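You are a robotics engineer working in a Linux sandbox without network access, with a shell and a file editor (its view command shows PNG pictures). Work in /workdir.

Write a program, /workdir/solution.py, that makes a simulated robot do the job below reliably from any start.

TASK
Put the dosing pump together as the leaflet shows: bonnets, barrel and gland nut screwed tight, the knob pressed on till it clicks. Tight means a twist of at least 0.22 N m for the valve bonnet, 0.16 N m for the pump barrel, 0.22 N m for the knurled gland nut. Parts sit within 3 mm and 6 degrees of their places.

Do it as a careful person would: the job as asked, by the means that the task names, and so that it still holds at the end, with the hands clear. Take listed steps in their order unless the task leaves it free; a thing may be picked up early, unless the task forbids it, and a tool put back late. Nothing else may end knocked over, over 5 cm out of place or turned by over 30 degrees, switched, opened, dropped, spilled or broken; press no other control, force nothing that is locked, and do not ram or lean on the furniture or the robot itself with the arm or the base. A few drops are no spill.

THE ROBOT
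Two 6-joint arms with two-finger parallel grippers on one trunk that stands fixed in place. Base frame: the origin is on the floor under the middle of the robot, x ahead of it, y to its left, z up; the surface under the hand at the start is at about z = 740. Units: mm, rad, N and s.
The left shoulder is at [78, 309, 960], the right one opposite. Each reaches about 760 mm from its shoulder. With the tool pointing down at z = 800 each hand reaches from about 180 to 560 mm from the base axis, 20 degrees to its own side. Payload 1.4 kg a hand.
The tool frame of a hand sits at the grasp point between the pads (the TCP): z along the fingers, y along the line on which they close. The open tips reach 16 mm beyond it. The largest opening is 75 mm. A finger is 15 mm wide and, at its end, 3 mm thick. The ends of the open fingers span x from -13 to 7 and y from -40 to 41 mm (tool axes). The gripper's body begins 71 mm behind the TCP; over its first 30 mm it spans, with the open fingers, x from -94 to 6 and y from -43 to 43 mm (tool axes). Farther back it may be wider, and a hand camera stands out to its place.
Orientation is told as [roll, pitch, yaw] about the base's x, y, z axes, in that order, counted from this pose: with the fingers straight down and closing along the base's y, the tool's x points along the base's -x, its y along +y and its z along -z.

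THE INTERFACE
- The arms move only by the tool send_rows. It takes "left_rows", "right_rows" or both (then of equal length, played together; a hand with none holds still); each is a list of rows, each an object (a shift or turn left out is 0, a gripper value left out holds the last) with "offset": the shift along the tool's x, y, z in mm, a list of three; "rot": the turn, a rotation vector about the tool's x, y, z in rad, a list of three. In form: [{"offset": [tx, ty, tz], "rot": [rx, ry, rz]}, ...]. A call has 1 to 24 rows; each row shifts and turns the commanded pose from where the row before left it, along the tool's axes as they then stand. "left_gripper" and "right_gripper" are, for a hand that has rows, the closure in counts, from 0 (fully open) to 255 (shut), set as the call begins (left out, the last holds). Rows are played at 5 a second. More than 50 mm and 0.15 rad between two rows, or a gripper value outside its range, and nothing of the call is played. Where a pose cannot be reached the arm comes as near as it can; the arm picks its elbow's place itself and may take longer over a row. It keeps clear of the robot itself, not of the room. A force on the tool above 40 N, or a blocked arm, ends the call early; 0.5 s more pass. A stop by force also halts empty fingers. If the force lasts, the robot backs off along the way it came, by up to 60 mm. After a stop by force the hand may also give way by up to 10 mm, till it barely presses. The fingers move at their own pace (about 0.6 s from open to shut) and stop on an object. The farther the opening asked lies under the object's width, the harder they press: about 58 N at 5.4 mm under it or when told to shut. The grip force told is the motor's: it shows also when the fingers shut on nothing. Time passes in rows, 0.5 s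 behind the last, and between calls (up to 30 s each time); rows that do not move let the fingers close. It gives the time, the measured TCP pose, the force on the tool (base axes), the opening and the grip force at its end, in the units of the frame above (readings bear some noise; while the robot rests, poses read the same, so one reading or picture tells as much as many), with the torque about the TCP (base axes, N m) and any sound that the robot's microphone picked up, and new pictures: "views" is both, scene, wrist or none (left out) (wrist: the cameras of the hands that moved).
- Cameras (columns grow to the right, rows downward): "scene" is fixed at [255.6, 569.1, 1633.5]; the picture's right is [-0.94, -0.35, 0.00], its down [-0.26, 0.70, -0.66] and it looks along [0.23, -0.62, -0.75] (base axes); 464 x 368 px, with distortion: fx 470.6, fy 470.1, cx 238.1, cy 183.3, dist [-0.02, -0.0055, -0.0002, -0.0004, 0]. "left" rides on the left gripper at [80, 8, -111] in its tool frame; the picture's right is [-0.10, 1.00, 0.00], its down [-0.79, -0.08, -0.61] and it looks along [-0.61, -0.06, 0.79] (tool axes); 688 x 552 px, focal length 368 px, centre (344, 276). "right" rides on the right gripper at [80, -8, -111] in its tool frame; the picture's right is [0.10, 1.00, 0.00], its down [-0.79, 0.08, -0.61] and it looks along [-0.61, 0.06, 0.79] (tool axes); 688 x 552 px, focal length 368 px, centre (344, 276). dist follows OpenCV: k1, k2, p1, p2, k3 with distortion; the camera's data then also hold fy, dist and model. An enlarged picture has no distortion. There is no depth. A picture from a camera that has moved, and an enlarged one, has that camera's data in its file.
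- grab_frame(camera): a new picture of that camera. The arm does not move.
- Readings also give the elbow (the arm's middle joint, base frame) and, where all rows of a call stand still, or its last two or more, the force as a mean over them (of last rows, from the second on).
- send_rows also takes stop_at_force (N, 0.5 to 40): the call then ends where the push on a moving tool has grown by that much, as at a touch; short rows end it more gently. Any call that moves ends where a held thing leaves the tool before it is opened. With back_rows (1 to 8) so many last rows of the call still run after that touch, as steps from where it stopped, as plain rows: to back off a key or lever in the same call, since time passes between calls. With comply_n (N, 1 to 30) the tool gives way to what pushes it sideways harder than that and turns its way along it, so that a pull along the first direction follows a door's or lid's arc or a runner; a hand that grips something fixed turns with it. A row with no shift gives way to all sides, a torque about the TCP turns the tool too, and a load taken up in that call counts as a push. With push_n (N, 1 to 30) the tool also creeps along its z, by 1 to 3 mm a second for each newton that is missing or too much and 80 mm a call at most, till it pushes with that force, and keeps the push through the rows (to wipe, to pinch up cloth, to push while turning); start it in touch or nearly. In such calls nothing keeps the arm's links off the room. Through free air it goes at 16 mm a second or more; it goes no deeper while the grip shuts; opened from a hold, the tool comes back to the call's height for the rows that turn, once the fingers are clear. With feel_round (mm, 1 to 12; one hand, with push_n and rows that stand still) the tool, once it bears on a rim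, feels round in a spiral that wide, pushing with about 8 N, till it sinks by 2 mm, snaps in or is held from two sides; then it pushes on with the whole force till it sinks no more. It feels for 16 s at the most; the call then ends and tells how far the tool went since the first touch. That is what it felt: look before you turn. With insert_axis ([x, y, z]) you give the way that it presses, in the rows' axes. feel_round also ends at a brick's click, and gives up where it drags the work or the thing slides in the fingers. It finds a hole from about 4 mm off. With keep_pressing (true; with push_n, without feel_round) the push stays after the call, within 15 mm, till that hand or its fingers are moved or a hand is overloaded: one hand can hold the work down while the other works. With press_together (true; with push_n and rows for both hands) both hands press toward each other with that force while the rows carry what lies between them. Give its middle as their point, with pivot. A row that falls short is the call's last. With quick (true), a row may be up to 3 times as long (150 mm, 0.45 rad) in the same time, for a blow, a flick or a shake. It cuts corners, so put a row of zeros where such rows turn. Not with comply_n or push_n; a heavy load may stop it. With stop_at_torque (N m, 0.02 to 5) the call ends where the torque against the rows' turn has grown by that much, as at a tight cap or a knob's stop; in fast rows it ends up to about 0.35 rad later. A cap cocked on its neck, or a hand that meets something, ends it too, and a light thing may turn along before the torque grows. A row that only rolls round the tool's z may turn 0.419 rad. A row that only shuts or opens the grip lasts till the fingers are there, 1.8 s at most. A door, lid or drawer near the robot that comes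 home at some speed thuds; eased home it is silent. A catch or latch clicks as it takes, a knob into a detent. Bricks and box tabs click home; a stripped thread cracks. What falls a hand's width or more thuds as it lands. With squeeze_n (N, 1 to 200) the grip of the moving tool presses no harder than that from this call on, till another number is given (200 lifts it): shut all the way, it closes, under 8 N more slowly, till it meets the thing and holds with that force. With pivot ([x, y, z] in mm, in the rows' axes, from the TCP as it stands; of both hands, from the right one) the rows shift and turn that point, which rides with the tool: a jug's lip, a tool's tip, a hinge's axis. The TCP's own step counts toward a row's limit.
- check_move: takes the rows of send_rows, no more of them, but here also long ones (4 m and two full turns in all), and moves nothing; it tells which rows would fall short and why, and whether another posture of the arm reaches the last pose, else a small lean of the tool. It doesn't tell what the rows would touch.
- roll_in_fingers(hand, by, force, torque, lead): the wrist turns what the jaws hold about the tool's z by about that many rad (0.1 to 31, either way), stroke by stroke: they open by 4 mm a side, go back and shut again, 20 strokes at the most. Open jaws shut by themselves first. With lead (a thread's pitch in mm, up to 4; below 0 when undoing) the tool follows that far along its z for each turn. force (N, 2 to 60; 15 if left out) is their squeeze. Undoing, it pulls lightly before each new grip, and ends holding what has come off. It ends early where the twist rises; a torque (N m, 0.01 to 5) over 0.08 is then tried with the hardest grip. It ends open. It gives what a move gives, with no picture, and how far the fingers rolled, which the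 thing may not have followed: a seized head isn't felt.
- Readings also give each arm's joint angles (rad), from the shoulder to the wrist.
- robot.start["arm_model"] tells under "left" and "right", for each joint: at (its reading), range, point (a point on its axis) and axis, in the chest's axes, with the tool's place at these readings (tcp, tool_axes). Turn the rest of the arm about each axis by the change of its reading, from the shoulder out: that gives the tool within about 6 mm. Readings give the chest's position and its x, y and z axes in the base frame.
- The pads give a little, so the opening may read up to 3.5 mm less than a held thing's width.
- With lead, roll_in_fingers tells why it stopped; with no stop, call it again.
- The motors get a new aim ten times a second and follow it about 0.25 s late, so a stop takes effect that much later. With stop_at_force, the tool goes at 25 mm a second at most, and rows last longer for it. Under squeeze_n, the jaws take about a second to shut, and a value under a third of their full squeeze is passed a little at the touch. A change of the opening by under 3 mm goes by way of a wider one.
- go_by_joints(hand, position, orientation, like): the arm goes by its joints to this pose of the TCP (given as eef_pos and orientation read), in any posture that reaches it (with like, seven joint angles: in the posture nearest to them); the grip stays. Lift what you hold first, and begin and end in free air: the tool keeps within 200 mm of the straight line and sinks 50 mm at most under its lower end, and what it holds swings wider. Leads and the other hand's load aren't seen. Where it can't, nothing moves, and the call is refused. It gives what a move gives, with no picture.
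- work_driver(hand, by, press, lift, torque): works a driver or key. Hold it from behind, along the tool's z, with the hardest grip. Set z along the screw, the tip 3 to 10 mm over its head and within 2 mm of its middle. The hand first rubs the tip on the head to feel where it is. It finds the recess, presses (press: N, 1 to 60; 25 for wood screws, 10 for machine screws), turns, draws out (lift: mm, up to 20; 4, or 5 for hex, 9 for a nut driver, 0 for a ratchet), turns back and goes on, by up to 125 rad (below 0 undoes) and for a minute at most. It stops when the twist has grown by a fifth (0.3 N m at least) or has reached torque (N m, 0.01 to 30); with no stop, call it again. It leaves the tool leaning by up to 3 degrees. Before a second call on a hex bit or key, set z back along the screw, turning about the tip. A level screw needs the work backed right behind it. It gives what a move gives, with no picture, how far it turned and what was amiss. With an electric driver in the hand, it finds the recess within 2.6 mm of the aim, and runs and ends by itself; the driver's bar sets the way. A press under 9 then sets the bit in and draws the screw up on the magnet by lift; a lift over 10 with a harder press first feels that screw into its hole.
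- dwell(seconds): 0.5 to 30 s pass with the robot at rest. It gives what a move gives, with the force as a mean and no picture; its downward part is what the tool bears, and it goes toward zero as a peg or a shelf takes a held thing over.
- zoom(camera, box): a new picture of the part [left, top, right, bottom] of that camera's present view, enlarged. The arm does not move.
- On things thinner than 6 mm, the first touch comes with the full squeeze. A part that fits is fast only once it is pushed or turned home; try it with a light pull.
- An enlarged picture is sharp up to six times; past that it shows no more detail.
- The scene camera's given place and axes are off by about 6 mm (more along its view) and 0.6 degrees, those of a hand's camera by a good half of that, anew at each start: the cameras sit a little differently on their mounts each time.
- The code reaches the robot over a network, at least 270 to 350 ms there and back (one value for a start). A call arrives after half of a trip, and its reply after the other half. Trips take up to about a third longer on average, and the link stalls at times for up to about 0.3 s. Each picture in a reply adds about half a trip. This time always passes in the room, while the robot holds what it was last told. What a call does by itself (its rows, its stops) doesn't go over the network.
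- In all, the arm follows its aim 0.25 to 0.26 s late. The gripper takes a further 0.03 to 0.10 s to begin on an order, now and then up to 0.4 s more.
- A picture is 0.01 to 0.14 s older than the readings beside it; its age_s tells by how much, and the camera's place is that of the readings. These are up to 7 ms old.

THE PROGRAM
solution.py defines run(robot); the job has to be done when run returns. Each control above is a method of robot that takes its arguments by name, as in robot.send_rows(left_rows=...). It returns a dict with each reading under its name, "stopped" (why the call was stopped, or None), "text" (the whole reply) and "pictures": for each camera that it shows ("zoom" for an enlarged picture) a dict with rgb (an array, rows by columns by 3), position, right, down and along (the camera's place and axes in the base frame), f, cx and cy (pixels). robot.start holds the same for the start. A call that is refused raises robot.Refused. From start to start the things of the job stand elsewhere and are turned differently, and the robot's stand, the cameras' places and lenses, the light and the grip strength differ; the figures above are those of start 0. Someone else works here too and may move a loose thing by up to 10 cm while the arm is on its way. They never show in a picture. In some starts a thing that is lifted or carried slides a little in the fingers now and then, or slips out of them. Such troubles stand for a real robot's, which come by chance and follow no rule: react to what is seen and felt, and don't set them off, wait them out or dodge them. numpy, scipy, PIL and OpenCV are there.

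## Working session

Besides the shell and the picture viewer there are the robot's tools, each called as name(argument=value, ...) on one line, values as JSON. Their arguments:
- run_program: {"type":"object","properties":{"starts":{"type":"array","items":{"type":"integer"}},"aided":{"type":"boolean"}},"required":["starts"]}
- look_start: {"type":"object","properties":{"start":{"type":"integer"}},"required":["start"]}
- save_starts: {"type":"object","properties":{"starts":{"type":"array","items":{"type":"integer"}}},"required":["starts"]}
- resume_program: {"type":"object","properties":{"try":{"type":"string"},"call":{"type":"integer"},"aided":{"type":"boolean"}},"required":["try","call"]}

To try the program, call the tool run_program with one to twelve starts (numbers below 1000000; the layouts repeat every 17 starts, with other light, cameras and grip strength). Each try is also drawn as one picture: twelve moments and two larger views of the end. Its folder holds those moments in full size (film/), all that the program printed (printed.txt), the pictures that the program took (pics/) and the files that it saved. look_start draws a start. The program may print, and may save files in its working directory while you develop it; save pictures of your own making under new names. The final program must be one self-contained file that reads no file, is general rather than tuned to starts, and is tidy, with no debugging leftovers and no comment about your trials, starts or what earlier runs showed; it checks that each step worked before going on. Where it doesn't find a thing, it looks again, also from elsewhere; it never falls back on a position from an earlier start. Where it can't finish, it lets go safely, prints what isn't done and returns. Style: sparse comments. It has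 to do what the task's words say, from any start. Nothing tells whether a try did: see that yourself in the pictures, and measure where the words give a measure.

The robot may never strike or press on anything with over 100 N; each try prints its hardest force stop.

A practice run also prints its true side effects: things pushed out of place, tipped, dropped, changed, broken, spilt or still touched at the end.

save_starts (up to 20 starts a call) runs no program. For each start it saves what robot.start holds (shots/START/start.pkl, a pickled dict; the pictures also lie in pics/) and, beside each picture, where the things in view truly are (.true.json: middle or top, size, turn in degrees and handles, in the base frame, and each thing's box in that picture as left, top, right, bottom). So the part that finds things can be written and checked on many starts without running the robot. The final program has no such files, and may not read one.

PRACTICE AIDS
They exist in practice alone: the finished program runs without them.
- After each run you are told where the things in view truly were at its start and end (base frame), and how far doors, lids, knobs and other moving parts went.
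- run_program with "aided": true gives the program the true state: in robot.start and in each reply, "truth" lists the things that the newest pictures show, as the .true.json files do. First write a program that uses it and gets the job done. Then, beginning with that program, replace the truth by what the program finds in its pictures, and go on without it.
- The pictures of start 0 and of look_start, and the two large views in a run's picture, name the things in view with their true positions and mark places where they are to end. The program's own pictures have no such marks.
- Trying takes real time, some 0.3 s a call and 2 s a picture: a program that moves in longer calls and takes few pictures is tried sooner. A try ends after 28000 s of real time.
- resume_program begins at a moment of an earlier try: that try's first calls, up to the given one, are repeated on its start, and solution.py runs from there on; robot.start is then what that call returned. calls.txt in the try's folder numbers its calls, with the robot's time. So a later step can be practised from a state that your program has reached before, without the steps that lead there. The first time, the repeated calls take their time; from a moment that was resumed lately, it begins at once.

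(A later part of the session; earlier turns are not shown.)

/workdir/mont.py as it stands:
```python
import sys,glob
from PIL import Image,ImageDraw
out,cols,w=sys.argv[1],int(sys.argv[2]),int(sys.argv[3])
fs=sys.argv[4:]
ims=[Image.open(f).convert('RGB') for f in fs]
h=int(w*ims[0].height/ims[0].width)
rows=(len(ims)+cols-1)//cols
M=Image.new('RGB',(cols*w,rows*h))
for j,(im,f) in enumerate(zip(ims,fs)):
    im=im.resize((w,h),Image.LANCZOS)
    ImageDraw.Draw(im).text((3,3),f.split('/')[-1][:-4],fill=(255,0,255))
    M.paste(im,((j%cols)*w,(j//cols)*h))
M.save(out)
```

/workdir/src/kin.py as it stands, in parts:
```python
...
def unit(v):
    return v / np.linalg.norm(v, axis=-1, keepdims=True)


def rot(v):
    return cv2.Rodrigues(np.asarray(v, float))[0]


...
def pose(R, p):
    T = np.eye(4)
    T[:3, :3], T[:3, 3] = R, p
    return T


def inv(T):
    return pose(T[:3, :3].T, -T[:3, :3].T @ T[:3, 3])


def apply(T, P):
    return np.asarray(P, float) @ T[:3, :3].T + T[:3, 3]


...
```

run_program(starts=[9])

```text
start 9: the program ran to its end; ended at 85 s after 57 calls; force stops 0; side effects: none; picture: runs/005_start9/film.png
truly, at the start (base frame, mm): valve seat middle [375.0, 286.0, 748.0], turned 92.0 degrees; poppet middle [362.0, 175.0, 755.0], turned 103.0 degrees; valve spring middle [535.0, 148.0, 766.0], turned 13.0 degrees; valve seat middle [610.0, 293.0, 748.0], turned 155.0 degrees; poppet middle [676.0, 157.0, 755.0], turned -136.0 degrees; valve spring middle [432.0, 138.0, 748.0], turned -117.0 degrees; seal ring middle [354.0, 99.0, 744.0], turned 173.0 degrees; piston middle [341.0, -214.0, 792.0], turned 167.0 degrees; guide bush middle [581.0, -176.0, 748.0], turned -19.0 degrees; valve bonnet middle [602.0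, 91.0, 775.0], turned -133.0 degrees; valve bonnet middle [633.0, -22.0, 775.0], turned 177.0 degrees; pump barrel middle [437.0, -311.0, 780.0], turned -96.0 degrees; knurled gland nut middle [483.0, -452.0, 752.0], turned 164.0 degrees; rod knob middle [378.0, -98.0, 751.0], turned 109.0 degrees
truly, at the end (base frame, mm): valve seat middle [375.0, 286.0, 748.0], turned 92.0 degrees; poppet middle [362.0, 175.0, 755.0], turned 103.0 degrees; valve spring middle [535.0, 148.0, 766.0], turned 13.0 degrees; valve seat middle [610.0, 293.0, 748.0], turned 155.0 degrees; poppet middle [676.0, 157.0, 755.0], turned -136.0 degrees; valve spring middle [432.0, 138.0, 748.0], turned -117.0 degrees; seal ring middle [354.0, 99.0, 744.0], turned 173.0 degrees; piston middle [341.0, -214.0, 792.0], turned 167.0 degrees; guide bush middle [581.0, -176.0, 748.0], turned -19.0 degrees; valve bonnet middle [602.0, 91.0, 775.0], turned -133.0 degrees; valve bonnet middle [633.0, -22.0, 775.0], turned 177.0 degrees; pump barrel middle [437.0, -311.0, 780.0], turned -96.0 degrees; knurled gland nut middle [483.0, -452.0, 752.0], turned 164.0 degrees; rod knob middle [378.0, -98.0, 751.0], turned 109.0 degrees
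```

```bash
cd /workdir; python3 mont.py v/a.png 4 460 $(ls runs/005*/pics/*zoom.png)
```

```text
(no output)
```

View /workdir/v/a.png

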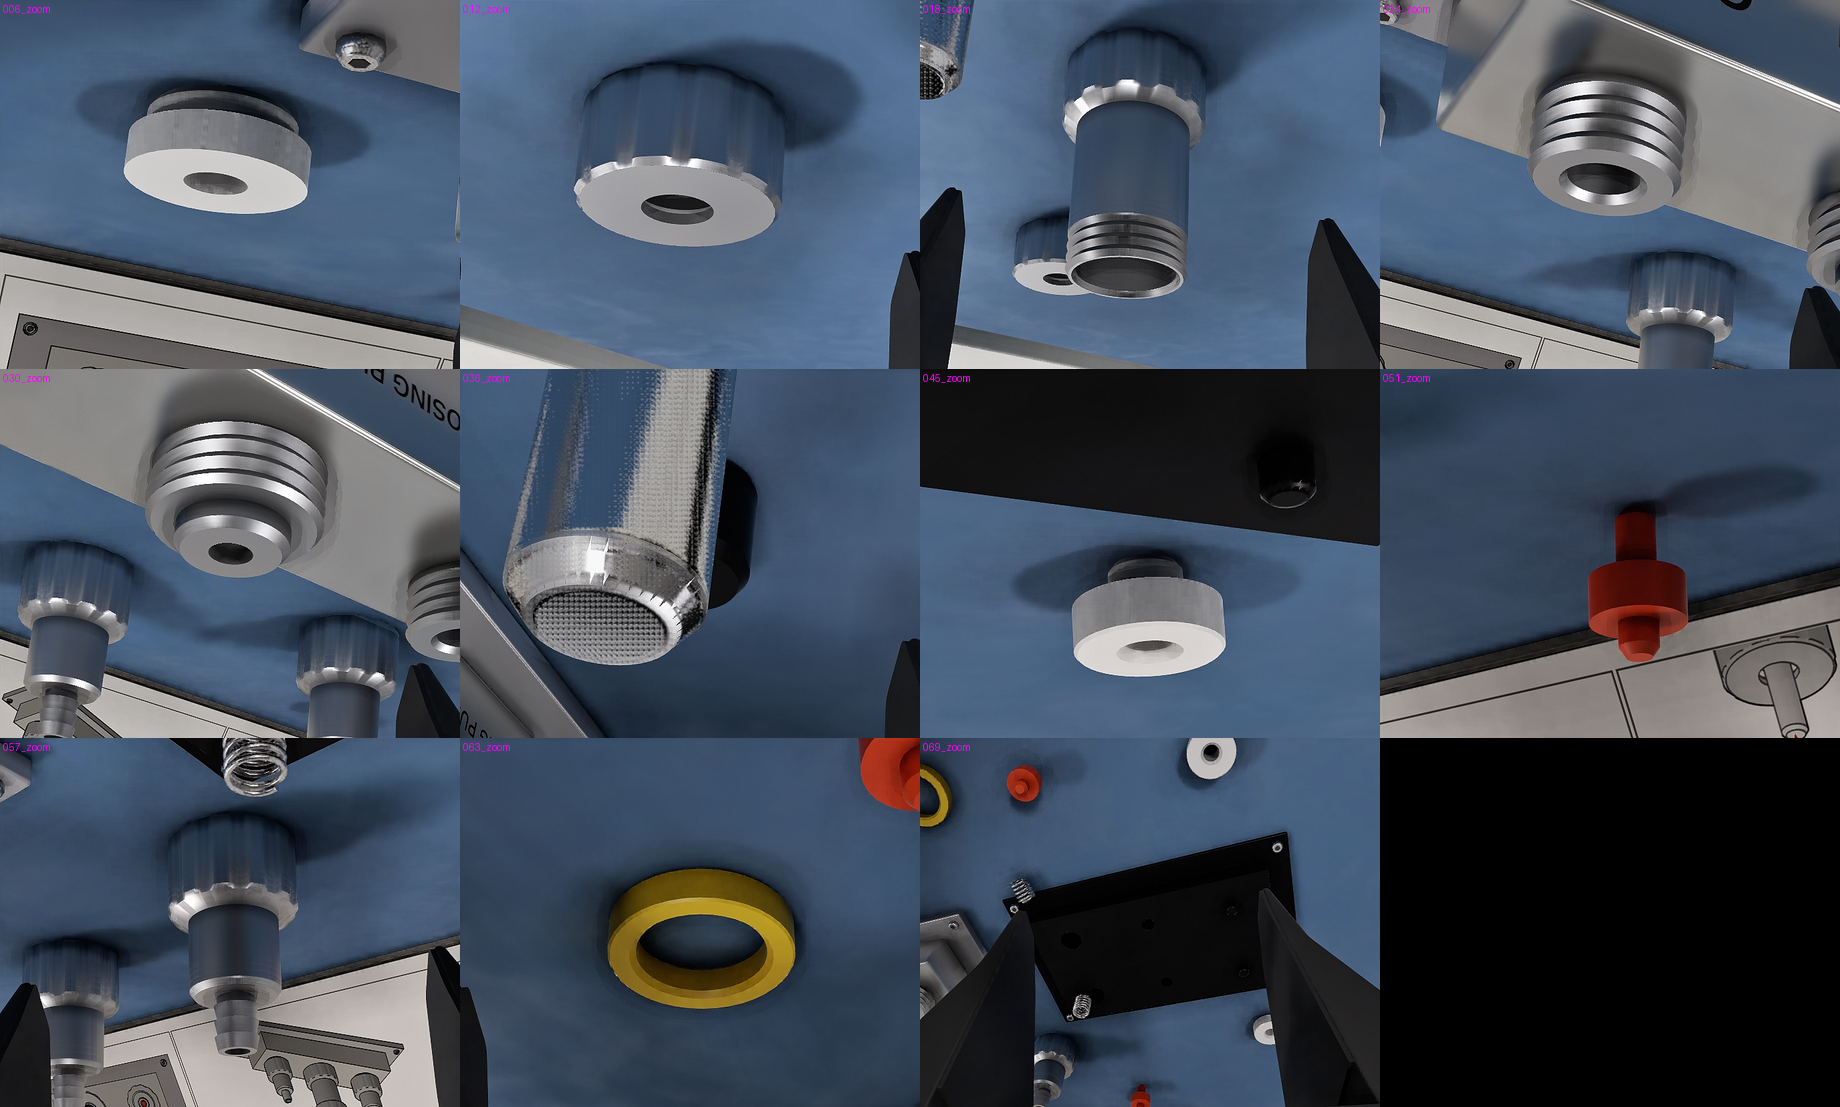

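```bash
cd /workdir; cat > fitlib.py <<'EOF'
import sys,json,glob,pickle
sys.path.insert(0,'/workdir/src')
from kin import *
np.set_printoptions(precision=2,suppress=True,linewidth=200)
def load(f):
    p=json.load(open(f[:-4]+'.json')); p['rgb']=cv2.imread(f)[...,::-1].copy(); return p
class View:
    def __init__(s,pic):
        s.rgb=pic['rgb'];s.f=pic['f'];s.c=np.array([pic['cx'],pic['cy']])-0.5
        u,_,vt=np.linalg.svd(np.array([pic['right'],pic['down'],pic['along']],float).T)
        s.T=pose(u@vt,pic['position'])
        s.img=cv2.GaussianBlur(np.log(s.rgb.astype(np.float32)+30),(0,0),0.8)
        s.mask=np.ones(s.rgb.shape[:2],np.uint8)
    def px(s,P): return P[...,:2]/P[...,2:]*s.f+s.c
    def at(s,uv,img=None):
        uv=uv.astype(np.float32); sh=uv.shape[:-1]
        uv=uv.reshape(-1,sh[-1],2)
        return cv2.remap(s.img if img is None else img,uv[...,0],uv[...,1],cv2.INTER_LINEAR,borderMode=cv2.BORDER_REPLICATE).reshape(*sh,-1)
    def search(s,uv,n,W):
        st=np.arange(-W-1,W+1.1,0.5); t=n[:,::-1]*[1,-1]
        g=sum(s.at(uv[:,None]+st[:,None]*n[:,None]+k*t[:,None]) for k in(-1.2,0,1.2))/3
        g=np.linalg.norm(g[:,2:]-g[:,:-2],axis=-1); st=st[1:-1]
        a,b,c=g[:,:-2],g[:,1:-1],g[:,2:]; st=st[1:-1]
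        sc=np.where((b>=a)&(b>c),b/(b+0.06)*np.exp(-0.5*(st/(0.6*W))**2),0)
        k=sc.argmax(1);i=np.arange(len(k))
        a,b,c=a[i,k],b[i,k],c[i,k]
        off=st[k]+0.25*(a-c)/np.minimum(a-2*b+c,-1e-9)
        return off,np.where(sc[i,k]>0,b,0)
class Shape:
    def __init__(s,prof):
        s.prof=np.array(prof,float)   # r,z,rimweight,wallweight(to next)
        s.res=0.1
        s.bm=np.zeros((int(s.prof[:,1].max()/s.res)+3,int(s.prof[:,0].max()/s.res)+3),np.uint8)
        cv2.fillPoly(s.bm,[np.round((s.prof[:,:2]/s.res+[0,1])*16).astype(np.int32)],1,shift=4)
        s.bm=cv2.erode(s.bm,np.ones((3,3)))
    def inside(s,P):
        r=np.minimum(np.hypot(P[...,0],P[...,1])/s.res+.5,s.bm.shape[1]-1).astype(int)
        z=np.clip(P[...,2]/s.res+1.5,0,s.bm.shape[0]-1).astype(int)
        return s.bm[z,r]>0
    def samples(s,c,step=1.0):
        out=[]
        for i,(r,z,w,ww) in enumerate(s.prof):
            if w>0:
                a=np.linspace(0,2*np.pi,int(np.clip(2*np.pi*r/step,12,150)),endpoint=False)
                out.append(np.c_[a*0+i,a*0,a,a*0+w,a*0])
            if ww>0:
                r1,z1=s.prof[i+1,:2]
                k=(r+(r1-r)/(z1-z)*(c[2]-z))/np.hypot(c[0],c[1])
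                if abs(k)<1:
                    n=int(max(2,abs(z1-z)/step));t=(np.arange(n)+.5)/n
                    for sg in(1,-1): out.append(np.c_[t*0+i,t,t*0+np.arctan2(c[1],c[0])+sg*np.arccos(k),t*0+ww,t*0+1])
        S=np.vstack(out)
        P,_=s.points(S)
        ts=np.r_[np.geomspace(.3,5,12),np.arange(6,100,1.)]
        vis=~s.inside(P[:,None]+ts[:,None]*unit(c-P)[:,None]).any(1)
        return S[vis]
    def points(s,S,prof=None):
        prof=s.prof if prof is None else prof
        i=S[:,0].astype(int);j=np.minimum(i+1,len(prof)-1)
        d=prof[j,:2]-prof[i,:2]
        rz=prof[i,:2]+S[:,1:2]*d
        c,sn=np.cos(S[:,2]),np.sin(S[:,2])
        P=np.c_[rz[:,0]*c,rz[:,0]*sn,rz[:,1]]
        D=np.where(S[:,4:5]>0,np.c_[d[:,0]*c,d[:,0]*sn,d[:,1]],np.c_[-sn,c,0*c])
        return P,unit(D)
def geom(v,sh,T,step=1.0):
    S=sh.samples(inv(T)[:3,3],step);P,D=sh.points(S)
    uv=v.px(apply(T,P));t=unit(v.px(apply(T,P+.01*D))-uv);n=t[:,::-1]*[1,-1]
    H,W=v.mask.shape
    ok=(uv>3).all(1)&(uv<[W-4,H-4]).all(1)
    return S[ok],P[ok],uv[ok],n[ok]
def move(T,x): return pose(rot(x[3:6])@T[:3,:3],T[:3,3]+x[:3])
def refine(v,sh,T,Ws=(10,6,4,3,2,2)):
    for W in Ws:
        S,P,uv,n=geom(v,sh,T); off,g=v.search(uv,n,W); tg=uv+off[:,None]*n
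        w0=S[:,3]*g/(g+.06)
        for it in range(3):
            f=lambda T:((v.px(apply(T,P))-tg)*n).sum(1)
            r=f(T);J=np.stack([(f(move(T,e*1e-4))-r)/1e-4 for e in np.eye(6)],1)
            w=w0/(1+(r/(W*.3))**2)
            T=move(T,-np.linalg.solve(J.T@(J*w[:,None])+np.diag([.1,.1,.1,300,300,300]),J.T@(w*r)))
    r=f(T)
    return T,(w0*np.exp(-.5*r**2)).sum()/S[:,3].sum(),(S,tg,n,w0)
def omaps(v,sig):
    gx=cv2.Sobel(v.img,-1,1,0)/8;gy=cv2.Sobel(v.img,-1,0,1)/8
    out=[]
    for a in np.arange(8)*np.pi/8:
        al=np.linalg.norm(gx*np.cos(a)+gy*np.sin(a),axis=-1);ac=np.linalg.norm(-gx*np.sin(a)+gy*np.cos(a),axis=-1)
        g=np.maximum(al-ac*1.5,0);g=g/(g+.03)
        g=cv2.GaussianBlur(cv2.dilate(g,np.ones((2*int(sig)+1,)*2)),(0,0),sig)
        out.append(g)
    return np.array(out)
def coarse(v,sh,T0,rad,k=4):
    O=omaps(v,2);O=O-O.mean(0)*.7
    O=np.pad(O,((0,0),(rad+2,rad+2),(rad+2,rad+2)))
    cand=[]
    x=unit(np.cross(T0[:3,2],T0[:3,3]))
    for sc in(.88,.92,.96,1,1.04,1.08):
      for tl in(-.08,0,.08):
        T=pose(rot(x*tl)@T0[:3,:3],T0[:3,3]*sc)
        S,P,uv,n=geom(v,sh,T,2.0)
        b=np.round(np.arctan2(n[:,1],n[:,0])/np.pi*8).astype(int)%8
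        acc=np.zeros((rad+1,rad+1),np.float32)
        for (a,c),o,w in zip(np.round(uv).astype(int)+2,b,S[:,3]): acc+=w*O[o,c:c+2*rad+1:2,a:a+2*rad+1:2]
        j,i=np.unravel_index(acc.argmax(),acc.shape)
        U=T.copy();U[:2,3]+=(np.array([i,j])*2-rad)*U[2,3]/v.f
        cand.append((acc.max()/S[:,3].sum(),U))
    cand.sort(key=lambda c:-c[0])
    return max((refine(v,sh,U) for _,U in cand[:k]),key=lambda r:r[1])
def draw(v,sh,T,im=None,col=(0,255,0)):
    im=v.rgb.copy() if im is None else im
    S,P,uv,n=geom(v,sh,T,1.5)
    for p in uv: cv2.circle(im,tuple(np.round(p*16).astype(int)),16,col,-1,cv2.LINE_AA,4)
    return im,uv
def crop(im,uv,size=400,flip=True):
    c=(uv.min(0)+uv.max(0))/2;h=(uv.max(0)-uv.min(0)).max()*.58
    k=size/2/h*(-1 if flip else 1)
    return cv2.warpAffine(im,np.array([[k,0,size/2-k*c[0]],[0,k,size/2-k*c[1]]]),(size,size),flags=cv2.INTER_CUBIC)
def sheet(ims,f,cols=4):
    ims=list(ims)+[ims[0]*0]*(-len(ims)%cols)
    cv2.imwrite(f,np.vstack([np.hstack(ims[i:i+cols]) for i in range(0,len(ims),cols)])[...,::-1])
EOF
cat > shapes0.py <<'EOF'
PROF={
'seat':[(4.4,0,0,0),(5.5,0,0,0),(7,1.5,.3,1),(7,7,0,0),(14,7,1,1),(14,16.5,1,0),(13.5,17,0,0),(6.3,17,1,0),(4.4,15,.5,0)],
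'poppet':[(0,0,0,0),(3.5,0,0,0),(4,.7,.5,1),(4,12,0,0),(9.5,12,1,1),(9.5,22,1,0),(4,22,.3,1),(4,27.5,.3,1),(2.5,30,.5,0),(0,30,0,0)],
'ring':[(13.5,1,.5,0),(15,0,0,0),(19.5,0,1,1),(19.5,8,1,0),(15,8,.5,0),(13.5,6.5,1,0)],
'bush':[(6.5,0,0,0),(14,0,0,0),(15.5,2,.5,1),(15.5,7,0,0),(19,7,1,1),(19,15,1,0),(6.5,15,1,0)],
'knob':[(0,0,0,0),(13,0,1,1),(13,20,.3,1),(11,22,1,0),(0,22,0,0)],
'nut':[(20,0,0,0),(25.3,0,.3,.3),(25.3,23,.5,0),(23.5,25,1,0),(8.5,25,1,0),(8.5,22,.5,0),(20,22,0,0)],
'barrel':[(16.5,0,0,0),(25.3,0,.3,.3),(25.3,22,.4,0),(20,25,1,.5),(20,65,.5,0),(20.5,66,0,0),(20.5,78.5,.7,0),(19,80,1,0),(18,80,0,0),(16.5,78,1,0)],
'bonnet':[(17,0,0,0),(21,0,.3,.3),(21,25,.4,0),(15,29,1,.5),(15,50,1,0),(12.5,52,.7,0),(6,52,.3,.3),(6.5,60,0,.3),(7,64,.3,1),(5.3,69.5,1,0),(3.3,69.5,1,0),(3.3,40,0,0)],
'piston':[(0,0,0,0),(15,0,0,0),(16,1.5,1,1),(16,7,1,1),(16,11,1,1),(16,19,1,0),(15,20,.3,0),(6,20,0,.7),(6,103,.5,0),(4.5,105,1,0),(0,105,0,0)],
'port':[(8,0,0,0),(17,0,0,0),(17,14,1,0),(15,16,1,0),(10,16,1,0),(8,14,1,0)],
'mid':[(5,0,0,0),(21,0,0,0),(21,12,1,0),(19,14,1,0),(13,14,.3,.5),(13,20,1,0),(11,22,1,0),(5,22,1,0)],
}
EOF
cat > fit1.py <<'EOF'
from fitlib import *
from shapes0 import PROF
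z3=sorted(glob.glob('runs/003_start9/pics/*zoom.png'));z5=sorted(glob.glob('runs/005_start9/pics/*zoom.png'))
D={'nut':[(z3[0],483,-452),(z3[1],483,-452),(z5[1],483,-452)],'barrel':[(z3[2],437,-311),(z3[3],437,-311),(z5[2],437,-311)],'piston':[(z3[4],341,-214),(z3[5],341,-214)],
'knob':[(z3[6],378,-98),(z3[7],378,-98)],'bush':[(z3[8],581,-176),(z3[9],581,-176),(z5[0],581,-176)],'seat':[(z3[12],375,286),(z3[13],375,286),(z5[6],610,293)],
'poppet':[(z3[14],362,175),(z3[15],362,175),(z5[7],676,157)],'ring':[(z3[16],354,99),(z3[17],354,99),(z5[9],354,99)],'bonnet':[(z3[20],602,91),(z3[21],602,91),(z5[8],602,91)],
'mid':[(z3[10],485,-55),(z3[11],485,-55),(z5[4],485,-55)],'port':[(z3[22],485,15),(z3[23],485,15),(z5[3],485,-125)]}
if __name__=='__main__':
  ims=[];out={}
  for name in sys.argv[1:]:
    sh=Shape(PROF[name])
    for f,x,y in D[name]:
        v=View(load(f));T0=inv(v.T)@pose(np.eye(3),[x,y,780 if name in('mid','port') else 740])
        T,sc,_=coarse(v,sh,T0,140)
        print(name,f[-14:],round(sc,2),(v.T@T)[:3,3]-(v.T@T0)[:3,3],np.degrees((v.T@T)[:2,2]))
        ims.append(crop(*draw(v,sh,T),330));pickle.dump(T,open(f'v/T_{name}_{f[5:8]}{f[-12:-9]}.pkl','wb'))
  sheet(ims,'v/a.png',6)
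EOF
time python3 fit1.py seat poppet ring bush knob nut barrel bonnet piston mid port
```

```text
seat s/036_zoom.png 0.66 [ 3.13  5.06 -2.28] [-1.45 -2.37]
seat s/038_zoom.png 0.65 [5.11 7.51 2.55] [-1.82 -1.96]
seat s/045_zoom.png 0.55 [ 1.95 -0.98  9.25] [-2.66 -1.14]
poppet s/040_zoom.png 0.63 [ 2.95 -1.57 -1.96] [-2.45 -1.01]
poppet s/043_zoom.png 0.58 [7.6  1.27 3.93] [-2.34 -0.96]
poppet s/051_zoom.png 0.59 [9.36 0.31 4.38] [-2.3  -1.01]
ring s/045_zoom.png 0.6 [ 3.64 -3.65 -1.27] [-3.5   0.23]
ring s/048_zoom.png 0.52 [ 9.3  -3.25  2.82] [-1.32 -1.03]
ring s/063_zoom.png 0.51 [ 4.45 -5.81 -0.43] [-0.67 -0.67]
bush s/024_zoom.png 0.81 [ -8.33 -11.03  -8.56] [ 3.75 -0.29]
bush s/027_zoom.png 0.78 [ 0.36 -8.29 -8.36] [ 2.53 -1.55]
bush s/006_zoom.png 0.78 [ 2.45 -1.93 -8.17] [ 2.53 -2.12]
knob s/020_zoom.png 0.61 [-3.17 -6.88 -2.91] [ 2.48 -0.53]
knob s/022_zoom.png 0.58 [-0.46 -5.53 -7.52] [ 2.91 -1.07]
nut s/005_zoom.png 0.54 [-3.63  1.61  0.35] [ 1.32 -2.19]
nut s/008_zoom.png 0.52 [-3.02  3.19 -3.78] [ 0.91 -2.83]
nut s/012_zoom.png 0.54 [-3.08 -0.8  -5.98] [ 0.7 -2.2]
barrel s/010_zoom.png 0.61 [-3.35 -0.29 -5.45] [ 2.74 -1.65]
barrel s/013_zoom.png 0.57 [-2.17  0.73 -8.36] [ 3.61 -2.5 ]
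barrel s/018_zoom.png 0.6 [-5.87 -5.16 -6.66] [ 1.39 -1.4 ]
bonnet s/055_zoom.png 0.41 [11.3   0.36 -4.97] [-1.08 -1.11]
bonnet s/057_zoom.png 0.4 [8.09 0.32 5.23] [-0.15 -1.42]
bonnet s/057_zoom.png 0.4 [10.44 -5.23  2.04] [ 0.75 -2.42]
piston s/015_zoom.png 0.7 [ -3.07  -3.09 -10.  ] [ 1.66 -1.29]
piston s/017_zoom.png 0.69 [ -0.88  -2.72 -10.37] [ 1.81 -1.74]
mid s/029_zoom.png 0.44 [ 0.18 -4.41 -8.6 ] [ 0.19 -1.21]
mid s/032_zoom.png 0.49 [-1.36 -6.29 -8.81] [ 2.87 -0.95]
mid s/030_zoom.png 0.38 [ 2.97  2.73 -9.24] [ 0.   -2.81]
port s/060_zoom.png 0.5 [12.33  0.39 -9.91] [-3.21 -0.29]
port s/062_zoom.png 0.56 [19.41 -0.24  0.69] [-3.24  0.33]
port s/024_zoom.png 0.48 [ 11.2   -0.82 -12.75] [ 2.05 -2.01]
real	0m52.316s
user	0m50.402s
sys	0m1.938s
```

View /workdir/v/a.png

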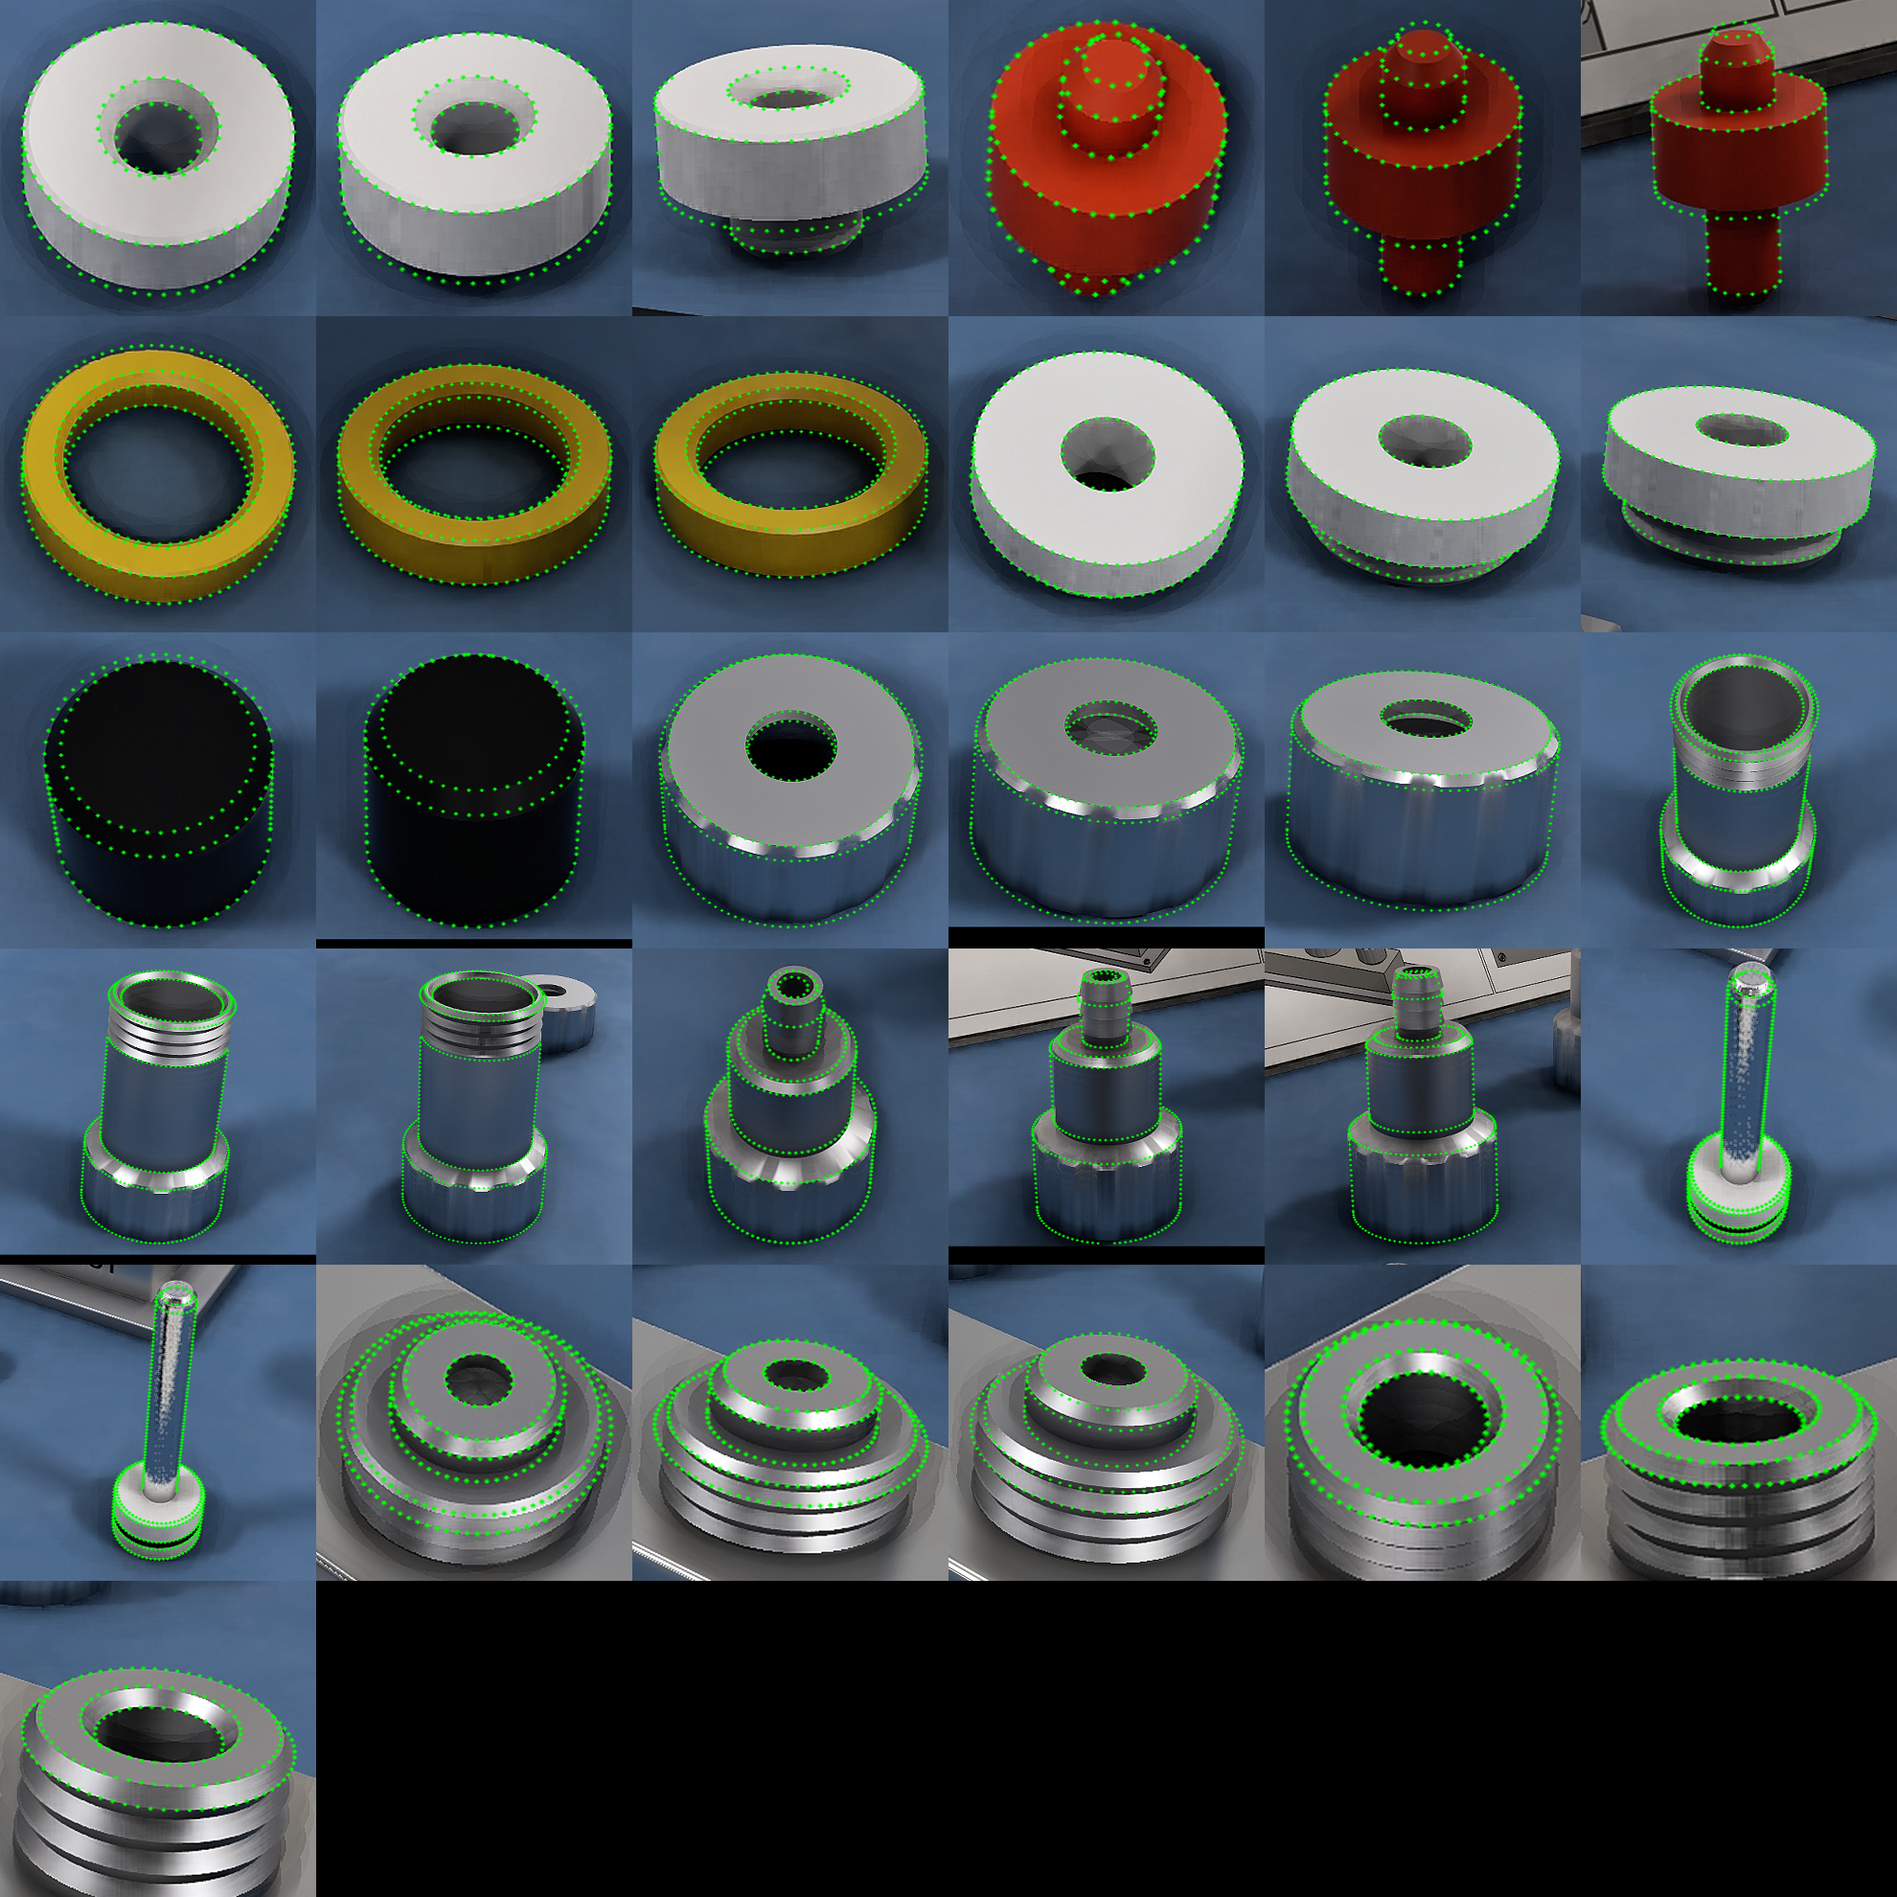

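```bash
cd /workdir; cat > shapes0.py <<'EOF'
PROF={
'seat':[(4.4,0,0,0),(5.5,0,0,0),(7,2.5,.5,1),(7,8,0,0),(14,8,1,1),(14,16.4,1,0),(13.4,17,.3,0),(6.3,17,1,0),(4.4,15,.5,0)],
'poppet':[(0,0,0,0),(3.5,0,.5,0),(3.8,.7,.0,1),(3.8,13,0,0),(9.5,13,1,1),(9.5,22,1,0),(4,22,.3,1),(4,27,.3,1),(2.5,29.5,.5,0),(0,29.5,0,0)],
'ring':[(13.1,1.5,.5,0),(15,0,0,0),(19.5,.5,1,1),(19.5,7.3,1,0),(18.8,8,.5,0),(14.7,8,.5,0),(13.1,6.5,1,0)],
'bush':[(6.5,0,0,0),(14,0,0,0),(15.5,2,.5,1),(15.5,7,0,0),(19,7,1,1),(19,15,1,0),(6.5,15,1,0)],
'knob':[(0,0,0,0),(13,0,1,1),(13,19.5,1,1),(10.5,22,1,0),(0,22,0,0)],
'nut':[(20,0,0,0),(25,1,.3,.3),(25,23.5,.5,0),(23.5,25,1,0),(8.5,25,1,0),(8.5,22,.5,0),(20,22,0,0)],
'barrel':[(16.5,0,0,0),(25,0,.3,.3),(25,21,.4,0),(20,25,1,.5),(20,64,.7,0),(20,68,.5,0),(20,72,.5,0),(20,76,.5,0),(20,79,.5,0),(19,80,1,0),(18,80,0.5,0),(16.5,78,1,0)],
'bonnet':[(17,0,0,0),(20.7,0,.3,.3),(20.7,25,.4,0),(15,28,1,.5),(15,50,1,0),(12.5,52,.7,0),(6,52,.3,.3),(6.5,60,0,.3),(7,64,.3,1),(5.3,69.5,1,0),(3.3,69.5,1,0),(3.3,40,0,0)],
'piston':[(0,0,0,0),(15,0,0,0),(16,2,1,1),(16,7,1,1),(16,11,1,1),(16,19,1,0),(15,20,.3,0),(6,20,0,.7),(6,103,.5,0),(4.5,105,1,0),(0,105,0,0)],
'port':[(7.7,0,0,0),(17,1,.5,0),(17,2,0,0),(15,4,0,0),(17,5.5,.7,0),(15,8,0,0),(17,9.5,.7,0),(15,12,0,0),(17,13.5,1,0),(15,16,1,0),(10,16,1,0),(7.7,14,1,0)],
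'mid':[(4.7,0,0,0),(21,0,0,0),(21,1,.7,0),(19,3,0,0),(21,5,.7,0),(19,7,0,0),(21,9,.7,0),(19,11,0,0),(21,13,1,0),(19,15,1,0),(12.7,15,.3,.5),(12.7,20.5,1,0),(10.7,22.5,1,0),(4.7,22.5,1,0)],
}
GAUGE={'seat':(4,6),'poppet':(4,1),'ring':(3,4),'bush':(4,5),'knob':(1,1),'nut':(3,3),'barrel':(3,9),'bonnet':(3,9),'piston':(3,9),'port':(8,9),'mid':(8,12)}
EOF
cat > fit2.py <<'EOF'
from fitlib import *
from shapes0 import PROF,GAUGE
from fit1 import D
ims=[];res={}
for name in sys.argv[1:]:
    p0=np.array(PROF[name],float);prof=p0.copy()
    vs=[View(load(f)) for f,_,_ in D[name]]
    Ts=[pickle.load(open(f'v/T_{name}_{f[5:8]}{f[-12:-9]}.pkl','rb')) for f,_,_ in D[name]]
    n=len(prof)*2
    pw=np.full(n,3.);pw[GAUGE[name][0]*2]=1e5;pw[GAUGE[name][1]*2+1]=1e5
    for W in(12,12,10,8,8,6,6,4,4,3,3,2,2):
        sh=Shape(prof);C=[]
        for v,T in zip(vs,Ts):
            S,P,uv,nn=geom(v,sh,T,.5);off,g=v.search(uv,nn,W);C.append((S,uv+off[:,None]*nn,nn,S[:,3]*g/(g+.06)))
        def f(x):
            pr=prof.copy();pr[:,:2]+=x[:n].reshape(-1,2)
            return np.concatenate([((v.px(apply(move(T,x[n+6*i:n+6*i+6]),sh.points(S,pr)[0]))-tg)*nn).sum(1) for i,(v,T,(S,tg,nn,w)) in enumerate(zip(vs,Ts,C))])
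        N=n+6*len(vs);x=np.zeros(N);w0=np.concatenate([c[3] for c in C])
        for it in range(3):
            r=f(x);J=np.stack([(f(x+e*1e-4)-r)/1e-4 for e in np.eye(N)],1);w=w0/(1+(r/(W*.3))**2)
            A=J.T@(J*w[:,None])+np.diag(np.r_[pw,np.tile([.1,.1,.1,300,300,300],len(vs))]);b=J.T@(w*r)
            b[:n]+=pw*((prof-p0)[:,:2].ravel()+x[:n]);x-=np.linalg.solve(A,b)
        prof[:,:2]+=x[:n].reshape(-1,2);Ts=[move(T,x[n+6*i:n+6*i+6]) for i,T in enumerate(Ts)]
        prof[:,1]=np.maximum(prof[:,1],0)
    sh=Shape(prof)
    print(name,[tuple(np.round(p[:2],2).tolist()) for p in prof],[round(float(refine(v,sh,T,(2,))[1]),2) for v,T in zip(vs,Ts)])
    res[name]=prof
    for v,T,(f,_,_) in zip(vs,Ts,D[name]):
        pickle.dump(T,open(f'v/T_{name}_{f[5:8]}{f[-12:-9]}.pkl','wb'))
    if name in('barrel','bonnet','piston','port','mid','nut','seat','ring'): ims.append(crop(*draw(vs[1],sh,Ts[1]),450))
pickle.dump(res,open('v/prof.pkl','wb'))
sheet(ims,'v/a.png',4)
EOF
time python3 fit2.py seat poppet ring bush knob nut barrel bonnet piston mid port
```

```text
seat [(4.4, 0.0), (5.5, 0.0), (7.05, 3.05), (6.99, 8.0), (14.0, 8.58), (13.98, 17.0), (13.98, 17.0), (6.16, 17.55), (4.55, 15.51)] [0.83, 0.83, 0.74]
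poppet [(0.0, 0.0), (3.82, 0.0), (4.0, 0.7), (3.94, 13.0), (9.5, 12.3), (9.58, 21.41), (4.01, 21.41), (4.02, 26.45), (2.61, 28.48), (0.0, 29.5)] [0.79, 0.77, 0.8]
ring [(13.71, 1.65), (15.0, 0.0), (19.47, 0.95), (19.5, 8.0), (19.5, 8.0), (15.02, 8.41), (13.65, 7.17)] [0.84, 0.84, 0.81]
bush [(6.5, 0.0), (14.0, 0.0), (15.8, 1.79), (15.61, 7.0), (19.0, 7.01), (19.0, 15.0), (6.65, 15.0)] [0.87, 0.87, 0.88]
knob [(0.0, 0.0), (13.0, 0.0), (13.02, 18.13), (11.03, 21.19), (0.0, 22.0)] [0.71, 0.68]
nut [(20.0, 0.0), (25.01, 1.27), (24.97, 23.49), (23.5, 25.0), (8.78, 25.02), (8.77, 22.09), (20.0, 22.0)] [0.72, 0.71, 0.73]
barrel [(16.5, 0.0), (25.34, 0.21), (25.51, 20.76), (20.0, 24.74), (20.01, 65.93), (19.18, 68.36), (19.15, 72.34), (18.88, 76.17), (20.02, 77.99), (17.76, 80.0), (17.76, 80.0), (16.5, 77.87)] [0.69, 0.75, 0.75]
bonnet [(17.0, 0.0), (21.83, 0.15), (20.69, 23.04), (15.0, 25.66), (14.96, 49.34), (13.42, 51.46), (6.2, 51.45), (7.03, 59.95), (7.18, 64.84), (6.18, 69.5), (4.05, 69.51), (3.3, 40.0)] [0.71, 0.72, 0.7]
piston [(0.0, 0.0), (15.0, 0.0), (16.16, 1.81), (16.0, 7.79), (16.11, 10.78), (16.19, 19.12), (16.18, 19.15), (6.03, 20.0), (6.1, 104.68), (6.15, 105.0), (0.0, 105.0)] [0.8, 0.78]
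mid [(4.7, 0.0), (21.0, 0.0), (20.59, 0.64), (19.0, 3.0), (20.99, 2.13), (19.0, 7.0), (20.95, 6.27), (19.0, 11.0), (21.0, 10.52), (20.93, 14.65), (13.6, 16.19), (13.6, 20.4), (11.91, 22.5), (5.2, 22.49)] [0.67, 0.71, 0.71]
port [(7.7, 0.0), (17.01, 1.1), (17.0, 2.0), (15.0, 4.0), (16.99, 5.34), (15.0, 8.0), (16.99, 9.61), (15.0, 12.0), (17.0, 13.87), (15.51, 16.0), (9.75, 16.02), (8.06, 14.25)] [0.71, 0.75, 0.77]
real	0m46.504s
user	1m19.431s
sys	0m0.267s
```

View /workdir/v/a.png

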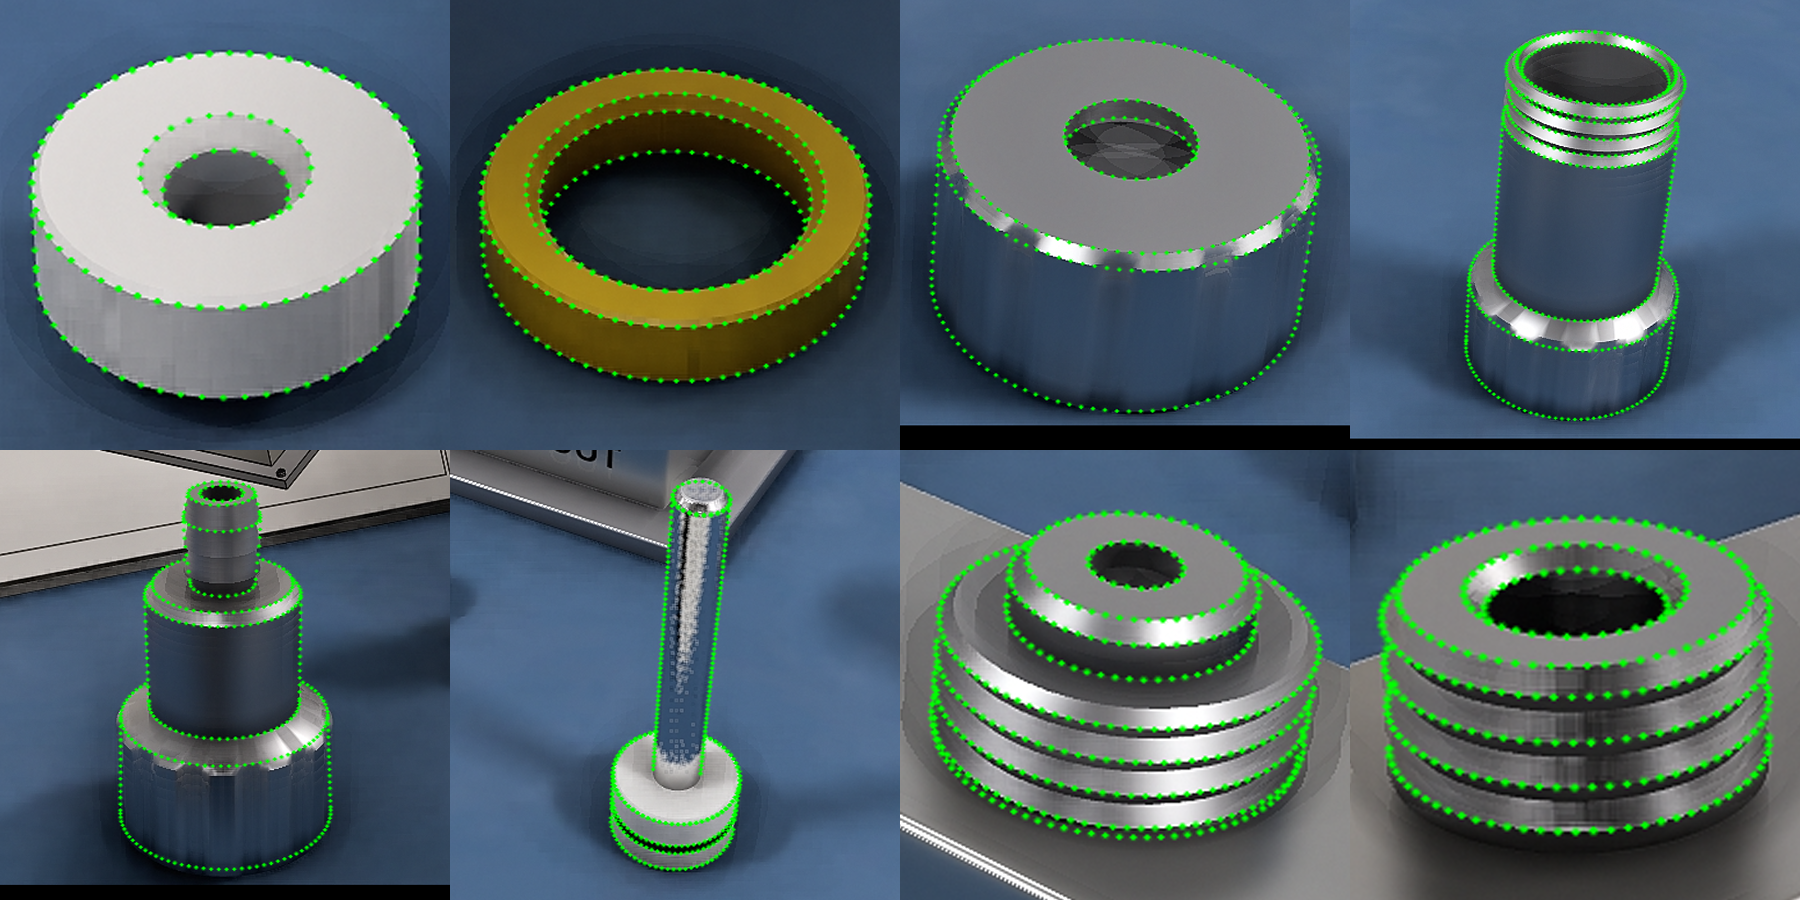

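```bash
cd /workdir; cat > shapes1.py <<'EOF'
PROF={
'seat':[(4.5,0,0,0),(5.5,0,0,0),(7,2.5,.5,1),(7,8,0,0),(14,8,1,1),(14,16.45,1,0),(13.5,17,0,0),(6.15,17,1,0),(4.5,15,.7,0)],
'poppet':[(0,0,0,0),(2.8,0,0,0),(3.9,1.7,.5,1),(3.9,14,0,0),(9.5,14,1,1),(9.5,23,1,0),(4,23,.3,1),(4,28,.3,1),(2.6,30,.5,0),(0,30,0,0)],
'ring':[(13.65,1.2,.5,0),(15,0,0,0),(19.5,.5,1,1),(19.5,7.55,1,0),(19,8,0,0),(15,8,.5,0),(13.65,6.75,1,0)],
'bush':[(6.65,0,0,0),(14,0,0,0),(15.8,1.8,.5,1),(15.8,7,0,0),(19,7,1,1),(19,15,1,0),(6.65,15,1,0)],
'knob':[(0,0,0,0),(13,1,1,1),(13,19,1,1),(11,22,1,0),(0,22,0,0)],
'nut':[(20,0,0,0),(25,1.3,.3,.3),(25,23.5,.5,0),(23.5,25,1,0),(8.77,25,1,0),(8.77,22.1,.5,0),(20,22,0,0)],
'barrel':[(16.5,0,0,0),(25.3,0.2,.3,.3),(25.3,20.8,.4,0),(20,24.8,1,.5),(20,66,.7,0),(19,68,0,0),(20,70,.5,0),(19,72,0,0),(20,74,.5,0),(19,76,0,0),(20,78,.7,0),(18.6,80,0,0),(17.8,80,1,0),(16.5,77.9,1,0)],
'bonnet':[(17,0,0,0),(21,0,.3,.3),(20.7,23,.4,0),(15,25.7,1,.5),(15,49.4,1,0),(13.45,51.5,.7,0),(6.2,51.5,.3,.3),(7,60,0,.3),(7.1,64.8,.3,1),(6.15,69.5,1,0),(4.05,69.5,1,0),(4,40,0,0)],
'piston':[(0,0,0,0),(15,0,0,0),(16,2,1,1),(16,8,1,1),(16,11,1,1),(16,19.2,1,0),(15.5,20,0,0),(6,20,0,.7),(6,103.2,.5,0),(4.5,105,.5,0),(0,105,0,0)],
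'port':[(7.6,0,0,0),(14.5,0,0,0),(16,2,.5,0),(14.5,4,0,0),(16,6,.7,0),(14.5,8,0,0),(16,10,.7,0),(14.5,12,0,0),(16,14,1,0),(14.6,16,1,0),(9.2,16,1,0),(7.6,14.35,1,0)],
'mid':[(5,0,0,0),(18.5,0,0,0),(20,2,.5,0),(18.5,4,0,0),(20,6,.7,0),(18.5,8,0,0),(20,10,.7,0),(18.5,12,0,0),(20,14,1,0),(18.6,16,.5,0),(13,15.6,.3,.5),(13,19.5,1,0),(11.35,21.5,1,0),(4.97,21.5,1,0)],
}
EOF
cat > fit3.py <<'EOF'
from fitlib import *
from shapes1 import PROF
z3=sorted(glob.glob('runs/003_start9/pics/*zoom.png'))
f=z3[22];v=View(load(f));sh=Shape(PROF['port'])
T,sc,_=coarse(v,sh,inv(v.T)@pose(np.eye(3),[485,15,780]),140);print(sc)
T2,sc,_=coarse(v,Shape(PROF['mid']),inv(v.T)@pose(np.eye(3),[485,-55,780]),140);print(sc,(inv(T)@T2)[:3,3],np.degrees((inv(T)@T2)[:2,2]))
d=(inv(T)@T2)[:3,3];a=np.arctan2(d[1],d[0]);T=T@pose(rot([0,0,a+np.pi]),[0,0,0])
w=View(load(f.replace('060_zoom','059_left')))
ims=[]
for z in(0,-32):
    X,Y=np.meshgrid(np.arange(-200,100,.25),np.arange(-60,60,.25))
    im=w.at(w.px(apply(T,np.stack([X,Y,0*X+z],-1))),w.rgb)
    for x in range(-200,100,10):
        cv2.line(im,((x+200)*4,0),((x+200)*4,8),(255,255,0));cv2.putText(im,str(x),((x+200)*4-10,20),0,.33,(255,255,0))
    for y in range(-60,60,10):
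        cv2.line(im,(1170,(y+60)*4),(1200,(y+60)*4),(255,255,0));cv2.putText(im,str(y),(1140,(y+60)*4),0,.35,(255,255,0))
    ims.append(im)
sheet(ims,'v/a.png',1)
EOF
ls runs/003_start9/pics | sed -n '115,126p' | tr '\n' ' '; python3 fit3.py
```

```text
0.7058514275782405
0.6951675957816428 [  0.04 -78.23  -1.41] [0.02 0.08]Traceback (most recent call last):
  File "/workdir/fit3.py", line 8, in <module>
    w=View(load(f.replace('060_zoom','059_left')))
           ~~~~^^^^^^^^^^^^^^^^^^^^^^^^^^^^^^^^^^
  File "/workdir/fitlib.py", line 6, in load
    p=json.load(open(f[:-4]+'.json')); p['rgb']=cv2.imread(f)[...,::-1].copy(); return p
                ~~~~^^^^^^^^^^^^^^^^
FileNotFoundError: [Errno 2] No such file or directory: 'runs/003_start9/pics/059_left.json'
```

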